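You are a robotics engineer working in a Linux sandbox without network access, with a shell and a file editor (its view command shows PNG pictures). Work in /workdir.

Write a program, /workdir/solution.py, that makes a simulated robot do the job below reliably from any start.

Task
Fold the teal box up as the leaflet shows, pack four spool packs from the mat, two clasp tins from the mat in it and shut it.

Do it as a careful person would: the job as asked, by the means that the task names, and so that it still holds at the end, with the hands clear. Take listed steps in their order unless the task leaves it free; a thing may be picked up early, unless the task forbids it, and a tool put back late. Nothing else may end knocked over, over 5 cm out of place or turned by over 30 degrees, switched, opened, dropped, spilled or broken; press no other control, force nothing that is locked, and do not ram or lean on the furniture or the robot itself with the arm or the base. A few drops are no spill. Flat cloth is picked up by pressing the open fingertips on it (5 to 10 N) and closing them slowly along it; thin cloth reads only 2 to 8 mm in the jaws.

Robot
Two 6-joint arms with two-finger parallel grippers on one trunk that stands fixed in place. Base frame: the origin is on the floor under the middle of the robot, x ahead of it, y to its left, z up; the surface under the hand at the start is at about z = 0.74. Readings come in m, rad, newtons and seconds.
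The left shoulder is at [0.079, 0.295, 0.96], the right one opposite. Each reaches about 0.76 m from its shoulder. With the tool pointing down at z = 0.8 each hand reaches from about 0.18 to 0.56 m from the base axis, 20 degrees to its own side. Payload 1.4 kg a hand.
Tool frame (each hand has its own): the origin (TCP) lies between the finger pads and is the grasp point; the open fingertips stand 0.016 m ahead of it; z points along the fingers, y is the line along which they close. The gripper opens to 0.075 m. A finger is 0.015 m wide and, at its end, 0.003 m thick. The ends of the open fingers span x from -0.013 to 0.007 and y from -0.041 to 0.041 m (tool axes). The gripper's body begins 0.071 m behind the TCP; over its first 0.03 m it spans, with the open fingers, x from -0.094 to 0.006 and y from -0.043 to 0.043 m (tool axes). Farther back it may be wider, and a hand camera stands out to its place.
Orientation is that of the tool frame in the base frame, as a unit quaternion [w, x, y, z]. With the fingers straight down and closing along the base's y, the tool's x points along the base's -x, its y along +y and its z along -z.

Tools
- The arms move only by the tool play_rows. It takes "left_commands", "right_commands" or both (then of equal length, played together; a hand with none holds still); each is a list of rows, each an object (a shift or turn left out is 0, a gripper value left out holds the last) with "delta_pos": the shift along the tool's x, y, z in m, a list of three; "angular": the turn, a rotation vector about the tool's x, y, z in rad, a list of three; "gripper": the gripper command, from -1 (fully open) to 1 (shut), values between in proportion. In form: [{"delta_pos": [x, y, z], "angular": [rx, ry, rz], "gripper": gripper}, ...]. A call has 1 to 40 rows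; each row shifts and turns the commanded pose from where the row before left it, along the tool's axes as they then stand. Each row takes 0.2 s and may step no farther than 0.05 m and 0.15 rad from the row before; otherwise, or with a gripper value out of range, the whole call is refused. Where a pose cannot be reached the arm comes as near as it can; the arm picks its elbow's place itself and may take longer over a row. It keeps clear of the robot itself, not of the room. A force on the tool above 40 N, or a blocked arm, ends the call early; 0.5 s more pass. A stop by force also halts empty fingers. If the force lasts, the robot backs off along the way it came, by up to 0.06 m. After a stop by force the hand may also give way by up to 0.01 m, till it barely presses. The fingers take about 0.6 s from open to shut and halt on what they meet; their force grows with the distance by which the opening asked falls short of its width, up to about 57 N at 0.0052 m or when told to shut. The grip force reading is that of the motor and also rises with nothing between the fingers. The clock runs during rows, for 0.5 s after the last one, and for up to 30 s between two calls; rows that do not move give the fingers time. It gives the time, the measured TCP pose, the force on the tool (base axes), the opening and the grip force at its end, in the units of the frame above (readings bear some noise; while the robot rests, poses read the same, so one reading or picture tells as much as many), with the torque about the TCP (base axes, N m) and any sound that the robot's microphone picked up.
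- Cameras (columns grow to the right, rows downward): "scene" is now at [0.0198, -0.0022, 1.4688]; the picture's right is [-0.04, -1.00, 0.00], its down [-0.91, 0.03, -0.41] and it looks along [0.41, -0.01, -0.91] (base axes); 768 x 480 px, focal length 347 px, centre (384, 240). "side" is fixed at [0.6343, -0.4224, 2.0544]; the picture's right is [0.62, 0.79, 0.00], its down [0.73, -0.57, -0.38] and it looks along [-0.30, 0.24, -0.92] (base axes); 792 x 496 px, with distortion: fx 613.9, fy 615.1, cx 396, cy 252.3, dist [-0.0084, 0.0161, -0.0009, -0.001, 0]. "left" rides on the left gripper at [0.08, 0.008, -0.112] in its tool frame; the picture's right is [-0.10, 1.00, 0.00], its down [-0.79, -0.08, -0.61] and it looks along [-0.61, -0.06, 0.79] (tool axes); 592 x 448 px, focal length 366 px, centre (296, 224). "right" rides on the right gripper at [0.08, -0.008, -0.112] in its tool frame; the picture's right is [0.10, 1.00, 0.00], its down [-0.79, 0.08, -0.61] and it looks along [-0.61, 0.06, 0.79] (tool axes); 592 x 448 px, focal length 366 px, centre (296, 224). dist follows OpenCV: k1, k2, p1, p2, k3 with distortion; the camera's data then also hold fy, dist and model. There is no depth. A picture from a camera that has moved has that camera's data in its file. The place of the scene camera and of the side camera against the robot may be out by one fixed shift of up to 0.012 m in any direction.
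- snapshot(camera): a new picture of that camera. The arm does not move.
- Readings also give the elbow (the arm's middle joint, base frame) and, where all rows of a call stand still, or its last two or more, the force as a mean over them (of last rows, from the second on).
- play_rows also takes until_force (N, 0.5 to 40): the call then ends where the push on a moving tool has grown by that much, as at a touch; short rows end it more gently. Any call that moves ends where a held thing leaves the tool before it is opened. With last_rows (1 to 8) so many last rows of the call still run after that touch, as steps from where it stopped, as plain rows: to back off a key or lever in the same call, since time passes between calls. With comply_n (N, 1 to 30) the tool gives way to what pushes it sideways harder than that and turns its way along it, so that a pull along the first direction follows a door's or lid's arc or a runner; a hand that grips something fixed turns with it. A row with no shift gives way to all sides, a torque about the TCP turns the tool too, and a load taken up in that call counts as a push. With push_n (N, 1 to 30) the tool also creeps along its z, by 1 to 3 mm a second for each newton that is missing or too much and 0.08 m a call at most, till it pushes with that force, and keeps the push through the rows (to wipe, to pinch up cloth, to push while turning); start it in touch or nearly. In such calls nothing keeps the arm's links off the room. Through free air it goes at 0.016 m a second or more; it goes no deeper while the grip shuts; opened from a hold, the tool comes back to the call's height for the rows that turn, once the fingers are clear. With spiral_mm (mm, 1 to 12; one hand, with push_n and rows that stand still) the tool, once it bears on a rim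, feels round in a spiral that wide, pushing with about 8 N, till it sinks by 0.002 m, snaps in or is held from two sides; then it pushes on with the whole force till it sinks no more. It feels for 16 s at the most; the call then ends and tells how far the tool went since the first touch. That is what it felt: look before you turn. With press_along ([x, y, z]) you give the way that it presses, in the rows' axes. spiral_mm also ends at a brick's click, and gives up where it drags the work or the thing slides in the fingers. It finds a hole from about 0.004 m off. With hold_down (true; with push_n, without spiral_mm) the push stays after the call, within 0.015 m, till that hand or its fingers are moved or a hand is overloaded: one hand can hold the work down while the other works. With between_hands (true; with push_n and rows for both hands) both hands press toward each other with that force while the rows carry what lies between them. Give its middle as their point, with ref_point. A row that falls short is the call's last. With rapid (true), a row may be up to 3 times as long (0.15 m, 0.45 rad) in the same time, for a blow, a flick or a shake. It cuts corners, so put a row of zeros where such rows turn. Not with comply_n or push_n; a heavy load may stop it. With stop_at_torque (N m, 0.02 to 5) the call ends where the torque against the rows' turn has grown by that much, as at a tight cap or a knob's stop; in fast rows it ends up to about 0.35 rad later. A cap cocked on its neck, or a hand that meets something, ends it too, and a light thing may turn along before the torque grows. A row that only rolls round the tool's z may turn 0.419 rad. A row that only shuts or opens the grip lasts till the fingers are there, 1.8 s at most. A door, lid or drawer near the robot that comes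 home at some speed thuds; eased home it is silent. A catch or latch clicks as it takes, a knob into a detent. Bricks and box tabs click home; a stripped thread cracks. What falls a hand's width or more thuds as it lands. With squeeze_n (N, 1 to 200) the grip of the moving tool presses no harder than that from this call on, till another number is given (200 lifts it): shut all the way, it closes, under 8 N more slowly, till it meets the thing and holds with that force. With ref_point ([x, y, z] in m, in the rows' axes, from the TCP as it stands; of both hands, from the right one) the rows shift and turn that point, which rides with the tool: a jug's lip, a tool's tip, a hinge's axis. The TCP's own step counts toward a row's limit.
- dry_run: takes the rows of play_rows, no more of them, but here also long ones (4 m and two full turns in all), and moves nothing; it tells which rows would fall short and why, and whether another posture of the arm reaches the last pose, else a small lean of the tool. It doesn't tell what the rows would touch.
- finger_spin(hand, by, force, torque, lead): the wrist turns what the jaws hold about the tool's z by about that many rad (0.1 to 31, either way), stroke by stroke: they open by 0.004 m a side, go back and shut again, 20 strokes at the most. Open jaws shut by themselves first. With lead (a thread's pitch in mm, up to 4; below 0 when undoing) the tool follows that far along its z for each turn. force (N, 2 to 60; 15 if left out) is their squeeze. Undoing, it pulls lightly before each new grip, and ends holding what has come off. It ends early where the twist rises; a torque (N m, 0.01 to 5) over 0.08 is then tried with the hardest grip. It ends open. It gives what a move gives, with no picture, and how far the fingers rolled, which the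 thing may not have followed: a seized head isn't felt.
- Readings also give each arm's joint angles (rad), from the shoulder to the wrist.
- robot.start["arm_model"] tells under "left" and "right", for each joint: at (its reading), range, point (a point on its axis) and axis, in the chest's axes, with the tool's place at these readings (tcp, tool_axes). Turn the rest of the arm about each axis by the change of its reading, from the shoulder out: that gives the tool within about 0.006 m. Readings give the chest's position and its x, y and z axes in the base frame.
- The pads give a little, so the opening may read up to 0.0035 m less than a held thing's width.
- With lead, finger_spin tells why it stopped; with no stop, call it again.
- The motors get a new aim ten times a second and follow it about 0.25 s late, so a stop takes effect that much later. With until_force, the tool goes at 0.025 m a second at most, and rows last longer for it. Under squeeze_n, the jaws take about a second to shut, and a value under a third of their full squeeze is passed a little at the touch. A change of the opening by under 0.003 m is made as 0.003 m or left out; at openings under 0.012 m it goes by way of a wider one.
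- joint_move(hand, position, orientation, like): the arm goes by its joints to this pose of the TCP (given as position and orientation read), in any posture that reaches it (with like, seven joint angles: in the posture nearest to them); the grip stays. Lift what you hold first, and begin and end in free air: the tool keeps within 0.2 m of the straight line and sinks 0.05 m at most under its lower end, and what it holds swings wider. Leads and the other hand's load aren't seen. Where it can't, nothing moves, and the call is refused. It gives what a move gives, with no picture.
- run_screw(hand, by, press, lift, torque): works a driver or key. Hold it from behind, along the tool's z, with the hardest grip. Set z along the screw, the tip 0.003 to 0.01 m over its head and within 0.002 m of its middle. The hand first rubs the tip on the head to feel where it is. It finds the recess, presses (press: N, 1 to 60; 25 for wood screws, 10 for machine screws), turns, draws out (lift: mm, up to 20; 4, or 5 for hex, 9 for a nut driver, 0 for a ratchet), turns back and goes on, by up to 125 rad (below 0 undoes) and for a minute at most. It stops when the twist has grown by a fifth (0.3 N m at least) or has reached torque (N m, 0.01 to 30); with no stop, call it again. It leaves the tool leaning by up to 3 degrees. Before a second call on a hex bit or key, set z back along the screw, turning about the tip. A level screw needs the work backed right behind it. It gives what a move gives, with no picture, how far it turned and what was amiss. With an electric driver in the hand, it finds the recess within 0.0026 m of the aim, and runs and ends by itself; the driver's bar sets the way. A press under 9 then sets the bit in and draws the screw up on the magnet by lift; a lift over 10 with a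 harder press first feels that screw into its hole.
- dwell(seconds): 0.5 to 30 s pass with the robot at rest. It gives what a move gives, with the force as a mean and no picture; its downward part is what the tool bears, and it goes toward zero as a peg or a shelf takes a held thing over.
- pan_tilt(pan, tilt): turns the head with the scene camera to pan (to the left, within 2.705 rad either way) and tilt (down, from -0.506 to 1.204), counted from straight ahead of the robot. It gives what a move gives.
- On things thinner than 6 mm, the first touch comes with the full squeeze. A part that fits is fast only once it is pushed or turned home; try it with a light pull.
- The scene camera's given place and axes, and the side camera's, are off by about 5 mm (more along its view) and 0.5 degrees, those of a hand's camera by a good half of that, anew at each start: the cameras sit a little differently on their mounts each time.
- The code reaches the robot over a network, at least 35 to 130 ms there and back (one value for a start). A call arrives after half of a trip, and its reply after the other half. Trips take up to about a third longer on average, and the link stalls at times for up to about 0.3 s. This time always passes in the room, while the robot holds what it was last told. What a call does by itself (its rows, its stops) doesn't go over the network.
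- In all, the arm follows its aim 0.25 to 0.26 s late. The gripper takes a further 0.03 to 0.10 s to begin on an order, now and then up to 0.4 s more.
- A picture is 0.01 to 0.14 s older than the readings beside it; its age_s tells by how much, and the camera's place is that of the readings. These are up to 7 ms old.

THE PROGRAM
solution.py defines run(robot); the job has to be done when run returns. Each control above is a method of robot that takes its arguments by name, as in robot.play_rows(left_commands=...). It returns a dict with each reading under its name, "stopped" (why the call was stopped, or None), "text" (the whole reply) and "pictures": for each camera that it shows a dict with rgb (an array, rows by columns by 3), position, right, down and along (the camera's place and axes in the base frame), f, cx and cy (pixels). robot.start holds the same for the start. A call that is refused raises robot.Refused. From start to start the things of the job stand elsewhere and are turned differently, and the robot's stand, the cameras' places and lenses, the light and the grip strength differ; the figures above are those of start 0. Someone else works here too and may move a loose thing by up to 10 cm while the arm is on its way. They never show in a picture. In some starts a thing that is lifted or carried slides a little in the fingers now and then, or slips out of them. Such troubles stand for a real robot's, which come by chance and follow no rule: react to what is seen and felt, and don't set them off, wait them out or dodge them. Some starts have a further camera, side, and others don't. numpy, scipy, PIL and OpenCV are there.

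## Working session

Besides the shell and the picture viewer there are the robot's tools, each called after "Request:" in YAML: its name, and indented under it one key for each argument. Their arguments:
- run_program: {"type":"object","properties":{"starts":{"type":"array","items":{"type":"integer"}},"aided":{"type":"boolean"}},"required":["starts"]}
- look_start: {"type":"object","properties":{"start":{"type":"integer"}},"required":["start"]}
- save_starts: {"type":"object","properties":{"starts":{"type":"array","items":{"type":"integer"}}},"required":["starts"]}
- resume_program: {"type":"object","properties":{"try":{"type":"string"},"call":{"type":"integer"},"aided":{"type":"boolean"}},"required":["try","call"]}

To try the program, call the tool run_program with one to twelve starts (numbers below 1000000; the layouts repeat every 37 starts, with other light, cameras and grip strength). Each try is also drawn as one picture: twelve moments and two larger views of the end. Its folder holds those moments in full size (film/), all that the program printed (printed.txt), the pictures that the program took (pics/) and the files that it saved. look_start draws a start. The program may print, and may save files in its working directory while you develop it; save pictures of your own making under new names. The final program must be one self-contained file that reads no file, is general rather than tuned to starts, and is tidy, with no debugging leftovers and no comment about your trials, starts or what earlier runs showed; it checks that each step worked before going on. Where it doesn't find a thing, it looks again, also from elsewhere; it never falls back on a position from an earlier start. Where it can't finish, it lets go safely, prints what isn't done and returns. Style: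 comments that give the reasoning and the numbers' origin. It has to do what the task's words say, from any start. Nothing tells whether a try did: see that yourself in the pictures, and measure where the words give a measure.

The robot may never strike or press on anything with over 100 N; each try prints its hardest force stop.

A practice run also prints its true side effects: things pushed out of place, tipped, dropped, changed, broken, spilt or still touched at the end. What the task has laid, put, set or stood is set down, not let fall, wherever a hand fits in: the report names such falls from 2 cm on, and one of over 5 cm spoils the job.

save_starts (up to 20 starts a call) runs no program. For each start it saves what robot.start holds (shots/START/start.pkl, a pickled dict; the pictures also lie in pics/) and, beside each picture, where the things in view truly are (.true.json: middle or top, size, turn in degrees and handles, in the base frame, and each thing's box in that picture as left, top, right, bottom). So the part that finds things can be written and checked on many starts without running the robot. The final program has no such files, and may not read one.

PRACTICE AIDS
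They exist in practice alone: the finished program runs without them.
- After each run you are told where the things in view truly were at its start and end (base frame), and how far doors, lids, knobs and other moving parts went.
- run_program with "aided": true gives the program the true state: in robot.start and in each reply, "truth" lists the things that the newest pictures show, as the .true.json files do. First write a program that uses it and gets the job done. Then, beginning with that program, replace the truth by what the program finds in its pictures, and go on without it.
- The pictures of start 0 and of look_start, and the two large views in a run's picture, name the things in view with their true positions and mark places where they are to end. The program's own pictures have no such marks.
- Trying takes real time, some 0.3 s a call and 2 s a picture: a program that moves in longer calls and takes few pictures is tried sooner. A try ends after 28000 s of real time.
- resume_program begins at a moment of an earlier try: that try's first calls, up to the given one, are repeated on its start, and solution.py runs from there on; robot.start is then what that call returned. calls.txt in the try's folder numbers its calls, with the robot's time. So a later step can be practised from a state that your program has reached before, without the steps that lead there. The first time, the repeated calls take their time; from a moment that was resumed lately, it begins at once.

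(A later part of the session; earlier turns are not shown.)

```bash
cd /workdir; ls; wc -l src/*
```

```text
dev
mk.sh
pics
runs
shots
solution.py
src
start0
view
  101 src/p0_head.py
  293 src/p1_arm.py
   94 src/p2_box.py
  216 src/p3_view.py
   75 src/p4_items.py
  291 src/p5_bench.py
  222 src/p6_plan.py
  444 src/p7_fold.py
 1736 total
```

```bash
cd /workdir; cat src/p0_head.py src/p1_arm.py
```

```text
"""Fold the teal mailer box, pack it from the mat and shut it.

The arms are soft, their readings are some degrees off and the card springs
back, so the program works like this:

1. The flat blank, whose outline is known, serves as the target on which the
   head camera and both arms are calibrated.
2. Every fold is bent past its angle, by as much as the crease springs back.
3. After every stroke a hinged model of the box is fitted to a new picture; the
   next stroke is chosen by what that shows.
4. Before each step the box is slid to where the arms can do it best.

Lengths are in m, forces in N, joint angles in rad, all other angles in degrees.
"""
from collections import namedtuple
from itertools import product

import cv2
import numpy as np
from scipy.optimize import least_squares
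from scipy.spatial import cKDTree
from scipy.spatial.distance import cdist
from scipy.spatial.transform import Rotation

X, Y, UP = np.eye(3)
TABLE = 0.74  # height of the table top
SIDES = ('left', 'right')
NO_PUSH = np.zeros(6)


class Setback(Exception):
    """A stroke did not go as planned; look again and try anew."""


class GiveUp(Exception):
    """The job cannot be finished."""


# ------------------------------------------------------------------- geometry

def spin(vector):
    """Matrix of a rotation vector (rad)."""
    return cv2.Rodrigues(np.asarray(vector, float))[0]


def turn(axis, angle):
    """Matrix of a turn about a unit axis."""
    return spin(axis * np.radians(angle))


def rotvec(R):
    return Rotation.from_matrix(R).as_rotvec()


def cross(a, b):
    """Cross product of two plain vectors (much quicker than numpy's)."""
    return np.array([a[1] * b[2] - a[2] * b[1], a[2] * b[0] - a[0] * b[2], a[0] * b[1] - a[1] * b[0]])


def ray(angle):
    """Unit vector in a plane."""
    return np.array([np.cos(np.radians(angle)), np.sin(np.radians(angle))])


def bearing(vector):
    return np.degrees(np.arctan2(vector[1], vector[0]))


def upright(x, lean=0):
    """Fingers down, the tool's x along the level vector x; lean tips the hand toward its camera."""
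    return np.array([x, cross(-UP, x), -UP]).T @ turn(Y, -lean)


def wrench(force, torque=(0, 0, 0)):
    return np.r_[force, torque]


# Where the middle between the fingertips' ends is to be, how the tool stands, the
# opening asked for (None: as before) and the wrench that the tips are to give.
Aim = namedtuple('Aim', 'p R gap push', defaults=(None, NO_PUSH))


def raised(aim, height):
    return aim._replace(p=aim.p + UP * height)


class Frame:
    """A place on the table: origin on its top, turned about the vertical."""

    def __init__(self, x, y, yaw):
        self.origin, self.R = np.array([x, y, TABLE]), turn(UP, yaw)

    def place(self, points):
        return self.origin + np.asarray(points) @ self.R.T

    def outward(self, aim):
        return Aim(self.place(aim.p), self.R @ aim.R, aim.gap, (aim.push.reshape(2, 3) @ self.R.T).ravel())

    def inward(self, aim):
        return Aim((aim.p - self.origin) @ self.R, self.R.T @ aim.R, aim.gap)


# ----------------------------------------------------------------------- arms

# Link lengths and ranges are those of robot.start["arm_model"]. Its third joint is
# locked; the other six are counted so that both arms have the same formulas.
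SHOULDER = {'left': np.array([0.06, 0.3, 0.96]), 'right': np.array([0.06, -0.3, 0.96])}
UPPER_ARM, FOREARM, WRIST = 0.264, np.array([0.245, 0, 0.06]), 0.074
TCP_FROM_WRIST = np.array([0.044, 0, 0.1663])  # in tool axes
TOOL_AT_ZERO = np.array([[0, 0, 1.], [0, 1, 0], [-1, 0, 0]])
Q_LOW = np.array([-2.58, -1.535, -1.535, -1.535, -1.535, -2.059])
Q_HIGH = np.array([2.58, 2.059, 1.483, 1.535, 1.535, 2.059])
ELBOW_LIMIT = -0.92  # straighter than this, small offsets throw the hand about
TIP = 0.016  # the fingers' ends stand this far ahead of the TCP
WIDE = 0.075  # the jaws' full opening
# Out of the head camera's view of the table, high above everything on it.
PARKED = {'left': np.array([0.7, 0.1, 0, 1.4, 0, 0]), 'right': np.array([-0.9, 0.1, 0, 1.4, 0, 0])}

# How the joints answer, identified from commanded against read angles and from hand
# pictures: each is a spring (N m/rad) that stops short by a friction band (rad), which
# grows with its load. Unseen by the motors, the links sag and flex (rad/N m) and have play.
STIFFNESS = np.array([80, 80, 80, 10, 10, 10.])
BAND, BAND_PER_LOAD, DROOP = np.array([0.007, 0.007, 0.006, 0.018, 0.0165, 0.014]), 0.0022, 0.0005
SAG = np.array([0, 0.0015, 0.0005, 0.009, 0.009, 0])
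FLEX = np.array([0, 0, 0.001, 0.008, 0.010, 0.010])
PLAY = np.array([0.003, 0.0005, 0, 0.001, 0.001, 0])
LINK_WEIGHTS = np.array([1.2, 0.9, 0.45, 0.4, 0.7]) * 9.8

# The hand cameras' nominal mounts in the tool frame, as the task gives them.
LENS_AXES = {'left': spin([-0.4966, -0.5472, 1.6017]), 'right': spin([-0.5334, -0.4836, 1.4156])}
LENS_PLACE = {'left': np.array([0.08, 0.0078, -0.1115]), 'right': np.array([0.08, -0.0078, -0.1115])}


def forward(side, q):
    """TCP, tool axes, and each joint's place and axis."""
    R1 = spin(UP * q[0])
    R2, R3, R4 = (R1 @ spin(Y * a) for a in np.cumsum(q[1:4]))
    R5 = R4 @ spin(UP * q[4])
    R = R5 @ spin(X * q[5]) @ TOOL_AT_ZERO
    joints = np.cumsum([SHOULDER[side], R1[:, 0] * 0.02, R2[:, 2] * UPPER_ARM, R3 @ FOREARM,
                        R4[:, 0] * WRIST, np.zeros(3)], axis=0)
    axes = np.array([UP, R1[:, 1], R1[:, 1], R1[:, 1], R4[:, 2], R5[:, 0]])
    return joints[5] + R @ TCP_FROM_WRIST, R, joints, axes


def jacobian(side, q):
    p, _, joints, axes = forward(side, q)
    return np.vstack([cross(axes.T, (p - joints).T), axes.T])


def inverse(side, p, R):
    """Joint angles (elbow up) for any array of TCP poses; NaN where out of reach."""
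    w = p - R @ TCP_FROM_WRIST - SHOULDER[side]
    q1 = np.arctan2(w[..., 1], w[..., 0])
    c, s = np.cos(q1), np.sin(q1)
    (yx, yy, yz), (zx, zy, zz) = ((c * R[..., 0, k] + s * R[..., 1, k], c * R[..., 1, k] - s * R[..., 0, k],
                                   R[..., 2, k]) for k in (1, 2))
    q5 = np.arcsin(np.clip(zy, -1, 1))
    pitch = (np.arctan2(-zz, zx) + np.pi / 2) % (2 * np.pi) - np.pi / 2
    c, s = np.cos(pitch), np.sin(pitch)
    q6 = np.arctan2(s * yx + c * yz, np.cos(q5) * yy - np.sin(q5) * (c * yx - s * yz))
    out, up = np.hypot(w[..., 0], w[..., 1]) - 0.02 - WRIST * c, w[..., 2] + WRIST * s
    span = np.hypot(out, up)
    cosine = (UPPER_ARM ** 2 + span ** 2 - FOREARM @ FOREARM) / (2 * UPPER_ARM * span)
    q2 = np.arctan2(out, up) - np.arccos(np.where(abs(cosine) <= 1, cosine, np.nan))
    fore = np.arctan2(UPPER_ARM * np.cos(q2) - up, out - UPPER_ARM * np.sin(q2)) + np.arctan2(FOREARM[2], FOREARM[0])
    return np.stack([q1, q2, fore - q2, pitch - fore, q5, q6], axis=-1)


def joint_slack(q):
    """How far the nearest joint is from its limit; -1 where out of reach."""
    slack = np.minimum(np.minimum(q - Q_LOW, Q_HIGH - q).min(axis=-1), q[..., 2] - ELBOW_LIMIT)
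    return np.nan_to_num(slack, nan=-1)


def gravity(side, q):
    """Torque of the arm's own weight on each joint."""
    _, R, joints, axes = forward(side, q)
    middles = np.vstack([(joints[1:4] + joints[2:5]) / 2, joints[4], joints[4] + R[:, 2] * 0.07])
    torques = np.zeros(6)
    for j in range(1, 6):
        moment = LINK_WEIGHTS[j - 1:] @ (middles[j - 1:] - joints[j])
        torques[j] = axes[j, 1] * moment[0] - axes[j, 0] * moment[1]
    return torques


def hand_balls(gap):
    """Balls (x, y, z from the fingertips, radius) that fill the hand, by the task's measures."""
    balls = [(x, s * (gap / 2 + 0.002 + 0.01 * k), -0.004 - 0.083 * k, 0.004 + 0.008 * k)
             for s in (-1, 1) for k in np.linspace(0, 1, 5) for x in (0.003, -0.003 - 0.04 * k, -0.009 - 0.075 * k)]
    balls += [(x, y, z, 0.018) for x in (-0.078, -0.044, -0.01) for y in (-0.035, 0, 0.035) for z in (-0.104, -0.135)]
    return np.array(balls + [(0.08, 0, -0.13, 0.024), (0.04, 0, -0.135, 0.014), (-0.044, 0, -0.18, 0.045)])


def arm_balls(side, q):
    """Balls (centres, radii) round hand and forearm, sized to where dry_run keeps the arms apart."""
    p, R, joints, axes = forward(side, q)
    rods = [(p + R @ a, p + R @ b, r) for a, b, r in (
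        ((0, 0, 0), (-0.03, 0, -0.07), 0.008), ((-0.044, -0.04, -0.136), (-0.044, 0.04, -0.136), 0.015),
        ((-0.072, 0, -0.09), (-0.016, 0, -0.09), 0.018), ((-0.044, 0, -0.11), -TCP_FROM_WRIST, 0.025),
        ((0.08, 0, -0.115), (0, 0, -0.13), 0.012))]
    rods += [(joints[3], joints[4], 0.041), (joints[2], joints[3], 0.047), (joints[3], joints[3], 0.053),
             (joints[4] - axes[4] * 0.009, joints[4] + axes[4] * 0.065, 0.034)]
    return np.vstack([np.linspace(a, b, 7) for a, b, _ in rods]), np.repeat([r for *_, r in rods], 7)


def apart(one, other):
    """Room between two sets of balls."""
    return (cdist(one[0], other[0]) - one[1][:, None] - other[1]).min()


class Arm:
    """One arm: where its fingertips truly are, and the rows that bring them to an aim."""

    def __init__(self, side, reply):
        self.side = side
        # Found by calibration: joint offsets, a shift of the hand, turn and shift of its camera.
        self.errors = np.zeros(15)
        self.read(reply)
        self.gap = self.opening
        self.settle()

    def read(self, reply):
        side = self.side
        a, s = reply[side + '_joint angles'], 1 if side == 'right' else -1
        q = np.array([s * a[0], a[1], a[3] - np.pi / 2, a[4], s * (np.pi / 2 - a[5]), s * a[6]])
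        self.reading = (np.array(reply[side + '_position']),
                        Rotation.from_quat(np.roll(reply[side + '_orientation'], -1)).as_matrix())
        self.q, self.opening, self.grip = q, reply[side + '_finger_gap'], reply[side + '_gripper_force']

    def settle(self):
        """At the start and after a stop, the commanded pose is the measured one."""
        self.commanded = self.reading
        self.q_wanted, self.q_sent = self.q.copy(), self.q.copy()
        self.heading, self.push = np.zeros(6), NO_PUSH
        self.goal = self.pose()

    def true_angles(self, q, errors=None):
        errors = self.errors if errors is None else errors
        q = q + errors[:6] + SAG * gravity(self.side, q)
        J = jacobian(self.side, q)
        return q + J.T @ np.linalg.solve(J @ J.T + np.eye(6) * 1e-4, wrench(errors[6:9]))

    def tips_at(self, q, errors=None):
        p, R = forward(self.side, self.true_angles(q, errors))[:2]
        return Aim(p + R[:, 2] * TIP, R)

    def links(self):
        """The read angles less what play and flex take: the links trail the motors."""
        lag = self.q_sent - self.q
        return self.q - PLAY * np.tanh(lag / 0.005) - FLEX * STIFFNESS * lag

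    def pose(self):
        return self.tips_at(self.links())._replace(gap=self.opening)

    def lens_at(self, q, errors=None):
        """Place and axes of the hand camera."""
        errors = self.errors if errors is None else errors
        p, R = self.tips_at(q, errors)[:2]
        return (p + R @ (LENS_PLACE[self.side] + errors[12:] - UP * TIP),
                R @ LENS_AXES[self.side] @ spin(errors[9:12]))

    def rough(self, p, R):
        """Joint angles for arrays of fingertip poses, good enough for planning."""
        return inverse(self.side, p - self.errors[6:9] - R[..., 2] * TIP, R) - self.errors[:6] - SAG * 0.5

    def solve(self, aim):
        q = self.rough(aim.p, aim.R)
        if joint_slack(q) < -0.1:
            raise Setback(f'the {self.side} hand cannot reach {aim.p.round(3)}')
        for _ in range(2):
            p, R = self.tips_at(q)[:2]
            twist = rotvec(aim.R @ R.T)
            miss = wrench(aim.p - p - cross(twist, aim.R[:, 2] * TIP), twist)
            q = q + np.linalg.solve(jacobian(self.side, q + self.errors[:6]), miss)
        return np.clip(q, Q_LOW, Q_HIGH)

    def windup(self, q, push):
        """How far beyond these angles the command has to lie for the joints' springs to give a push."""
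        if not push.any():
            return np.zeros(6)
        actual = self.true_angles(q)
        lever = forward(self.side, actual)[1][:, 2] * TIP
        torques = jacobian(self.side, actual).T @ wrench(push[:3], push[3:] + cross(lever, push[:3]))
        windup = torques * (1 / STIFFNESS + FLEX)
        # The robot counts an arm as blocked when it is 0.11 m or 0.35 rad behind its command.
        lag = np.linalg.norm((jacobian(self.side, q) @ windup).reshape(2, 3), axis=1)
        return windup / max(1, lag[0] / 0.085, lag[1] / 0.28)

    def row(self, q, gap, push):
        """The next row: the wanted angles, plus the friction band, plus the springs' wind-up."""
        side, windup = self.side, self.windup(q, push)
        self.heading = np.clip(self.heading + (q - self.q_wanted) / 0.003, -1, 1)
        self.q_wanted, self.gap, self.push = q, gap, push
        weight = gravity(side, q)
        band = (BAND + BAND_PER_LOAD * abs(weight + windup * STIFFNESS)) * (1 + FLEX * STIFFNESS) + PLAY
        self.q_sent = np.clip(q + band * self.heading - DROOP * weight + windup, Q_LOW, Q_HIGH)
        (p0, R0), (p, R) = self.commanded, forward(side, self.q_sent)[:2]
        shift, twist = R0.T @ (p - p0), rotvec(R0.T @ R)
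        excess = max(1, np.linalg.norm(shift) / 0.0495, np.linalg.norm(twist) / 0.148)  # a row's limits
        shift, twist = (shift / excess).round(4), (twist / excess).round(4)
        self.commanded = (p0 + R0 @ shift, R0 @ spin(twist))
        return {'delta_pos': shift.tolist(), 'angular': twist.tolist(),
                'gripper': float(np.clip(1 - 2 * gap / WIDE, -1, 1))}

    def steps(self, aims, speed, turning, closing):
        """Straight lines through the aims, as one (angles, opening, push) a row."""
        last, steps = self.goal._replace(gap=self.gap, push=self.push), []
        for aim in aims:
            aim = aim._replace(gap=last.gap if aim.gap is None else aim.gap)
            twist = rotvec(last.R.T @ aim.R)
            rows = max(np.linalg.norm(aim.p - last.p) / speed, np.linalg.norm(twist) / turning,
                       abs(aim.gap - last.gap) / closing, np.linalg.norm((aim.push - last.push)[:3]) / 3, 1)
            for k in np.linspace(0, 1, int(np.ceil(rows - 1e-6)) + 1)[1:]:
                q = self.solve(Aim(last.p + (aim.p - last.p) * k, last.R @ spin(twist * k)))
                steps.append((q, last.gap + (aim.gap - last.gap) * k, last.push + (aim.push - last.push) * k))
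            last = aim
        return steps + steps[-1:], last


class Rig:
    """Both arms and the calls that move them."""

    def __init__(self, robot):
        self.robot, self.heard = robot, ''
        self.arms = {side: Arm(side, robot.start) for side in SIDES}

    def take(self, reply):
        for arm in self.arms.values():
            arm.read(reply)
        self.heard += str(reply.get('heard') or '')

    def play(self, steps, **options):
        """Play each arm's steps together; the shorter list holds its last one."""
        done, count, lost = 0, max(map(len, steps.values())), 0
        while done < count:
            rows = {side + '_commands': [self.arms[side].row(*own[min(k, len(own) - 1)])
                                         for k in range(done, min(count, done + 40))] for side, own in steps.items()}
            reply = self.robot.play_rows(**rows, **options)
            self.take(reply)
            stopped = str(reply['stopped'] or '')
            if 'held thing' in stopped and lost < 3:
                # Card that gives way in the jaws is reported like a lost thing, and the stop
                # takes the push off both hands: wind them up again and go on from that row.
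                for side, arm in self.arms.items():
                    arm.commanded = arm.reading
                    steps.setdefault(side, [(arm.q_wanted, arm.gap, arm.push)])
                done = min(count - 1, done + next((int(w) for w in stopped.split() if w.isdigit()), 1))
                count, lost = max(count, done + 3), lost + 1
                continue
            if stopped:
                for arm in self.arms.values():
                    arm.settle()
                raise Setback(stopped)
            short = [key for key in reply if 'out of reach' in key]
            if short:
                for side, arm in self.arms.items():
                    arm.settle()
                    self.sync(side)
                raise Setback(f'{short[0]}: {reply[short[0]]}')
            done += 40

    def go(self, aims, speed=0.015, turning=0.09, closing=0.006, **options):
        """Take each named hand straight through its aims; the rates are per row (0.2 s)."""
        plans = {side: self.arms[side].steps(own, speed, turning, closing) for side, own in aims.items()}
        for side, (_, last) in plans.items():
            self.arms[side].goal = last
        self.play({side: steps for side, (steps, _) in plans.items()}, **options)

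    def swing(self, routes, gap=None):
        """Take each named arm by its joints through a list of postures."""
        steps = {}
        for side, route in routes.items():
            arm = self.arms[side]
            last, steps[side] = arm.q_wanted, []
            for q in route:
                move = np.linalg.norm((jacobian(side, (q + last) / 2) @ (q - last)).reshape(2, 3), axis=1)
                count = int(max(move[0] / 0.025, move[1] / 0.09, abs(q - last).max() / 0.12)) + 2
                steps[side] += [(between, arm.gap if gap is None else gap, NO_PUSH)
                                for between in np.linspace(last, q, count + 1)[1:]]
                last = q
            steps[side].append(steps[side][-1])
            arm.goal = arm.tips_at(last)
        self.play(steps)

    def sync(self, side):
        """Rows are relative, so small errors add up; a joint move sets the command outright."""
        p, R = self.arms[side].commanded
        quaternion = np.roll(Rotation.from_matrix(R).as_quat(), 1)
        try:
            self.take(self.robot.joint_move(hand=side, position=p.tolist(), orientation=quaternion.tolist()))
        except self.robot.Refused:
            pass  # the command stays as the rows left it
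```

```bash
cd /workdir; cat src/p2_box.py src/p3_view.py
```

```text
# ------------------------------------------------------------------------ box

# The box's own frame: origin under the middle of its base, x toward the far side wall,
# y toward the front wall. The blank's measures were taken from close hand pictures.
BOARD = 0.003
SIDE_HINGE, FRONT_HINGE, EAR_HINGE, WING_HINGE = 0.0965, 0.0865, 0.083, 0.092
TOP_HINGE, INNER_HINGE, INNER_END = 0.1396, 0.1463, 0.1973
LID_HINGE, FLAP_HINGE = -0.14, -0.303
WALL, WING, FLAP, LID = 0.053, 0.0447, 0.0443, LID_HINGE - FLAP_HINGE
ENDS = {'near': -1, 'far': 1}

# outline: flat corners (x, y); cut: for each edge from that corner on, whether it is a cut edge
Panel = namedtuple('Panel', 'parent hinge outward outline cut')


def make_panels():
    def panel(parent, hinge, outward, corners, mirror=(1, 1)):
        corners = np.array(corners, float)
        return Panel(parent, np.r_[np.multiply(hinge, mirror), BOARD / 2], np.r_[np.multiply(outward, mirror), 0],
                     corners[:, :2] * mirror, corners[:, 2] > 0)

    def strip(parent, y0, y1, half0, half1, cut_end=0, cut_sides=1):
        return panel(parent, (0, y0), (0, np.sign(y1 - y0)),
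                     [(half0, y0, cut_sides), (half1, y1, cut_end), (-half1, y1, cut_sides), (-half0, y0, 0)])

    panels = {'base': strip(None, -FRONT_HINGE, FRONT_HINGE, SIDE_HINGE, SIDE_HINGE, cut_sides=0),
              'front wall': strip('base', FRONT_HINGE, TOP_HINGE, 0.098, 0.098),
              'wall top': strip('front wall', TOP_HINGE, INNER_HINGE, 0.0935, 0.0935),
              'inner wall': strip('wall top', INNER_HINGE, INNER_END, 0.0935, 0.0906, cut_end=1),
              'back wall': strip('base', -FRONT_HINGE, LID_HINGE, SIDE_HINGE, SIDE_HINGE),
              'lid': strip('back wall', LID_HINGE, FLAP_HINGE, 0.093, 0.093, cut_sides=0),
              'flap': strip('lid', FLAP_HINGE, FLAP_HINGE - FLAP, 0.0876, 0.0757, cut_end=1)}
    for end, s in ENDS.items():
        panels[end + ' wall'] = panel('base', (SIDE_HINGE, 0), (1, 0), [
            (SIDE_HINGE, -0.0835, 0), (0.1495, -0.0835, 1), (0.1495, 0.0835, 0), (SIDE_HINGE, 0.0835, 0)], (s, 1))
        for which, t in (('front', 1), ('back', -1)):
            panels[f'{end} {which} ear'] = panel(end + ' wall', (0.12, EAR_HINGE), (0, 1), [
                (0.0995, EAR_HINGE, 1), (0.0995, 0.1424, 1), (0.1375, 0.1424, 1), (0.1475, 0.124, 1),
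                (0.1475, EAR_HINGE, 0)], (s, t))
        panels[end + ' wing'] = panel('lid', (WING_HINGE, -0.236), (1, 0), [
            (WING_HINGE, -0.146, 1), (0.101, -0.1474, 1), (0.110, -0.153, 1), (0.1194, -0.164, 1),
            (0.1367, -0.1946, 1), (0.1367, -0.2778, 1), (WING_HINGE, -0.2954, 0)], (s, 1))
        panels[end + ' tab'] = panel('inner wall', (0.053, INNER_END), (0, 1), [
            (0.0355, INNER_END, 1), (0.038, 0.2002, 1), (0.069, 0.2002, 1), (0.071, INNER_END, 0)], (s, 1))
    return panels


PANELS = make_panels()
HINGED = [name for name in PANELS if name != 'base' and 'tab' not in name]
# A state of the box is a dict: 'x', 'y', 'yaw', and each panel's angle (0 if left out).


def frame_of(state):
    return Frame(state['x'], state['y'], state['yaw'])


def folded(state):
    """For each panel, (R, t) that take its flat points to where they are in the box's frame."""
    moves = {None: (np.eye(3), np.zeros(3))}
    for name, panel in PANELS.items():
        R0, t0 = moves[panel.parent]
        R = turn(cross(panel.outward, UP), state.get(name, 0))
        moves[name] = (R0 @ R, t0 + R0 @ (panel.hinge - R @ panel.hinge))
    return moves


def surface_grid(outline, step=0.014):
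    """Points along a flat outline and within it."""
    rim = [np.linspace(a, b, int(np.linalg.norm(b - a) / step) + 1, endpoint=False)
           for a, b in zip(outline, np.roll(outline, -1, axis=0))]
    grid = product(*(np.arange(lo + step, hi, step) for lo, hi in zip(outline.min(axis=0), outline.max(axis=0))))
    contour = outline.astype(np.float32)
    points = np.vstack(rim + [p for p in grid if cv2.pointPolygonTest(contour, p, False) > 0])
    return np.c_[points, np.full(len(points), BOARD / 2)]


FLAT_POINTS = {name: surface_grid(panel.outline) for name, panel in PANELS.items()}


def box_points(state):
    """Points all over the card, in the box's frame."""
    moves = folded(state)
    return np.vstack([points @ moves[name][0].T + moves[name][1] for name, points in FLAT_POINTS.items()])


def box_faces(state):
    """For each panel in the base frame: its corners at mid-board, its normal and its cut edges."""
    frame, moves, faces = frame_of(state), folded(state), []
    for name, panel in PANELS.items():
        R, t = moves[name]
        faces.append((frame.place(panel.outline @ R[:, :2].T + R[:, 2] * BOARD / 2 + t), frame.R @ R[:, 2], panel.cut))
    return faces


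# --------------------------------------------------------------------- seeing

def tealness(rgb):
    """About 0.6 on the card's faces, lit or shaded; about 0 on its brown cut edges and on all else."""
    r, g, b = np.moveaxis(rgb.astype(np.float32), -1, 0)
    return (g + b - 2 * r) / (r + g + b + 30)


def disc(radius):
    return cv2.getStructuringElement(cv2.MORPH_ELLIPSE, (2 * radius + 1, 2 * radius + 1))


def in_front(points, near=0.02):
    """The part of a polygon (camera frame) that lies ahead of the camera."""
    if points[:, 2].min() >= near:
        return points
    kept = []
    for a, b in zip(points, np.roll(points, -1, axis=0)):
        if a[2] >= near:
            kept.append(a)
        if (a[2] < near) != (b[2] < near):
            kept.append(a + (b - a) * (near - a[2]) / (b[2] - a[2]))
    return np.array(kept).reshape(-1, 3)


def back_to_front(faces, eye):
    """The order in which to paint panels: one that lies wholly behind another's plane comes first."""
    normals = np.array([n for _, n, _ in faces])
    middles = np.array([corners.mean(axis=0) for corners, _, _ in faces])
    normals *= np.sign(((eye - middles) * normals).sum(axis=1))[:, None]
    heights = [corners @ normals.T - (middles * normals).sum(axis=1) for corners, _, _ in faces]
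    behind = np.array([h.max(axis=0) < BOARD for h in heights])
    ahead = np.array([h.min(axis=0) > -BOARD for h in heights])
    before = (behind & ~ahead) | (ahead & ~behind).T
    waits = (before & ~before.T).astype(float)
    urge, order = waits.sum(axis=0) - 0.1 * np.linalg.norm(middles - eye, axis=1), []
    for _ in faces:
        order.append(urge.argmin())
        urge -= waits[order[-1]]
        urge[order[-1]] = np.inf
    return order


class View:
    """A picture with its camera, reduced to where teal is seen and where that can be told."""

    FINE = 3  # the model is drawn this much finer than the picture, for sub-pixel edges

    def __init__(self, picture, place=None, axes=None, shrink=1):
        self.rgb = cv2.resize(picture['rgb'], None, fx=1 / shrink, fy=1 / shrink, interpolation=cv2.INTER_AREA)
        self.f, self.centre = picture['f'] / shrink, np.array([picture['cx'], picture['cy']]) / shrink - 0.5
        self.place = np.array(picture['position']) if place is None else place
        given = np.array([picture['right'], picture['down'], picture['along']]).T
        self.axes = Rotation.from_matrix(given).as_matrix() if axes is None else axes
        teal = tealness(self.rgb)
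        full = np.median(teal[teal > 0.3]) if (teal > 0.3).sum() > 200 else 0.6
        self.teal = np.clip(teal / (0.8 * full), 0, 1)
        # Broad dark patches may be fingers in front of the card: they tell nothing.
        dark = ((self.rgb.max(axis=2) < 90) & (self.teal < 0.5)).astype(np.uint8)
        self.known = 1 - cv2.dilate(cv2.morphologyEx(dark, cv2.MORPH_OPEN, disc(3)), disc(2)).astype(np.float32)
        self.window = np.array([[0, 0], self.teal.shape[::-1]])

    def pixels(self, points):
        seen = (points - self.place) @ self.axes
        return self.centre + self.f * seen[..., :2] / np.maximum(seen[..., 2:], 0.01)

    def on_level(self, pixels, height=0):
        """Where the rays through pixels meet the level at a height over the table."""
        slopes = (np.asarray(pixels) - self.centre) / self.f
        rays = slopes @ self.axes[:, :2].T + self.axes[:, 2]
        return self.place + rays * (TABLE + height - self.place[2]) / np.minimum(rays[..., 2:], -1e-3)

    def from_above(self, image, xs, ys, height=0):
        """The image as a map of a level: rows go with xs, columns with ys."""
        grid = np.stack(np.broadcast_arrays(xs[:, None], ys, TABLE + height), axis=-1)
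        where = self.pixels(grid).astype(np.float32)
        return cv2.remap(image, where[..., 0], where[..., 1], cv2.INTER_LINEAR)

    def hide_balls(self, centres, radii):
        depths = (centres - self.place) @ self.axes[:, 2]
        for pixel, radius, depth in zip(self.pixels(centres), radii, depths):
            if depth > 0.05 and abs(pixel).max() < 3000:
                cv2.circle(self.known, pixel.astype(int).tolist(), int(self.f * radius / depth * 1.2) + 2, 0, -1)

    def hide_polygon(self, corners):
        seen = in_front((corners - self.place) @ self.axes)
        if len(seen):
            cv2.fillPoly(self.known, [(self.centre + self.f * seen[:, :2] / seen[:, 2:]).astype(np.int32)], 0)

    def crop_to(self, points, border):
        """Compare only round these points, in a window whose sides divide by 8."""
        pixels, size = self.pixels(points), np.array(self.teal.shape[::-1]) // 8
        low = np.clip((pixels.min(axis=0) - border) // 8, 0, size - 1).astype(int)
        self.window = 8 * np.array([low, np.clip((pixels.max(axis=0) + border) // 8 + 1, low + 1, size)], int)

    def part(self, image):
        (x0, y0), (x1, y1) = self.window
        return image[y0:y1, x0:x1]

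    def draw(self, faces):
        """The box as this camera would see it: 1 on its faces, 0 on cut edges and elsewhere."""
        size = self.window[1] - self.window[0]
        canvas = np.zeros(size[::-1] * self.FINE, np.uint8)
        origin = (self.centre - self.window[0] + 0.5) * self.FINE - 0.5

        def paint(polygon, value):
            polygon = in_front(polygon)
            if len(polygon):
                pixels = origin + self.f * self.FINE * polygon[:, :2] / polygon[:, 2:]
                cv2.fillConvexPoly(canvas, (pixels * 16).round().astype(np.int32), value, cv2.LINE_8, 4)

        for k in back_to_front(faces, self.place):
            corners, normal, cut = faces[k]
            corners, half = (corners - self.place) @ self.axes, normal @ self.axes * BOARD / 2
            half = -half if half @ corners[0] > 0 else half
            paint(corners - half, 255)
            for a, b in zip(corners[cut], np.roll(corners, -1, axis=0)[cut]):
                facing = cross(b - a, half)
                if (facing @ a) * (facing @ (a - corners.mean(axis=0))) < 0:
                    paint(np.array([a - half, b - half, b + half, a + half]), 0)
            paint(corners + half, 255)
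        return cv2.resize(canvas, size.tolist(), interpolation=cv2.INTER_AREA).astype(np.float32) / 255

    def mismatch(self, faces, cell):
        """Drawing less picture, blurred over cells of that many pixels."""
        miss = (self.draw(faces) - self.part(self.teal)) * self.part(self.known)
        miss = cv2.resize(miss, None, fx=1 / cell, fy=1 / cell, interpolation=cv2.INTER_AREA)
        return cv2.GaussianBlur(miss, (0, 0), 0.8).ravel()

    def overlap(self, state):
        """The share of the model's faces that is seen teal, and their area in pixels."""
        drawn = self.draw(box_faces(state)) * self.part(self.known)
        return (drawn * self.part(self.teal)).sum() / (drawn.sum() + 1), drawn.sum()


def descend(misfit, pixel, spread, cells):
    """Gauss-Newton from coarse to fine for small changes of some values.

    misfit(changes, cell) gives the residuals, pixel the change of each value that moves its
    edges by about a pixel, spread how far it is expected to be off. Gives changes and their
    information matrix; 0.5 is the residuals' noise, allowing for their being blurred together.
    """
    x, prior = np.zeros(len(pixel)), np.diag(1 / np.square(spread))
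    for cell in cells:
        J = np.array([(misfit(x + step, cell) - misfit(x - step, cell)) / (2 * step.sum())
                      for step in np.diag(pixel) * cell * 0.6]).T / 0.5
        information = J.T @ J + prior
        step = np.linalg.solve(information, J.T @ misfit(x, cell) / 0.5 + prior @ x)
        x -= step / max(1, abs(step / pixel).max() / (3 * cell))
    return x, information


def fit_box(view, state, spreads, cells=(4, 4, 2, 2, 1, 1)):
    """The state with the named values fitted to the picture."""
    names = list(spreads)
    scale = np.linalg.norm(frame_of(state).origin - view.place) / view.f  # m per pixel
    reach = {'yaw': 0.2, 'back wall': 0.15, 'lid': 0.15, 'front wall': 0.08}  # from the axis to the farthest edge
    pixel = np.array([scale if name in 'xy' else np.degrees(scale / reach.get(name, 0.05)) for name in names])

    def changed(changes):
        return {**state, **{name: state.get(name, 0) + change for name, change in zip(names, changes)}}

    changes, _ = descend(lambda changes, cell: view.mismatch(box_faces(changed(changes)), cell),
                         pixel, list(spreads.values()), cells)
    return changed(changes)


def misfit_of(view, state, cell=1):
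    return np.square(view.mismatch(box_faces(state), cell)).sum()


def refit_box(view, state, moved):
    """Fit place and all angles; those of the moved panels may be anywhere, so they are scanned first."""
    view.crop_to(frame_of(state).place(box_points(state)), 56)
    place = {'x': 0.03, 'y': 0.03, 'yaw': 10}
    state = fit_box(view, state, place, (8, 8, 4, 4))
    scans = [[{name: angle} for angle in range(-20, 121, 7)] for name in moved if name not in ('wall top', 'inner wall')]
    if 'wall top' in moved:  # the front's three panels hide one another, so they are scanned together
        scans.append([{'front wall': a, 'wall top': min(b, 85), 'inner wall': max(0, b - 85)}
                      for a in range(0, 100, 9) for b in range(0, 190, 10)])
    for _ in range(2):
        for scan in scans:
            state = min([state] + [{**state, **angles} for angles in scan], key=lambda fit: misfit_of(view, fit, 2))
        state = fit_box(view, state, place, (4, 2))
    return fit_box(view, state, {**place, **{name: 15 if name in moved else 3 for name in HINGED}}, (2, 2, 1, 1))


def fit_camera(view, state, cells=(8, 8, 8, 4, 4, 2, 2, 1, 1, 1), spread=(0.06, 0.02)):
    """Move the view's camera till the known box fits; gives the information on (turn, shift)."""
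    faces, place, axes = box_faces(state), view.place, view.axes
    depth = place[2] - TABLE

    def misfit(changes, cell):
        view.axes, view.place = axes @ spin(changes[:3]), place + changes[3:]
        return view.mismatch(faces, cell)

    changes, information = descend(misfit, np.repeat([1, depth], 3) / view.f, np.repeat(spread, 3), cells)
    misfit(changes, 8)
    return information


def search_box(view, state, yaws):
    """Find the box anew, folded as in state: lay it on the largest teal patch at each of these turns."""
    patches = cv2.morphologyEx(((view.teal > 0.5) * view.known).astype(np.uint8), cv2.MORPH_CLOSE, disc(1))
    count, _, stats, centres = cv2.connectedComponentsWithStats(patches)
    if count < 2:
        return None
    middle = view.on_level(centres[1 + stats[1:, cv2.CC_STAT_AREA].argmax()])
    view.crop_to(middle + 0.4 * np.array([X, -X, Y, -Y]), 0)
    offset, tries = box_points(state).mean(axis=0), []
    for yaw in yaws:
        x, y, _ = middle - turn(UP, yaw) @ offset
        tries.append(fit_box(view, {**state, 'x': x, 'y': y, 'yaw': yaw}, {'x': 0.1, 'y': 0.1, 'yaw': 30}, (8, 8, 8)))
    return fit_box(view, min(tries, key=lambda found: misfit_of(view, found, 4)), {'x': 0.1, 'y': 0.1, 'yaw': 30})
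```

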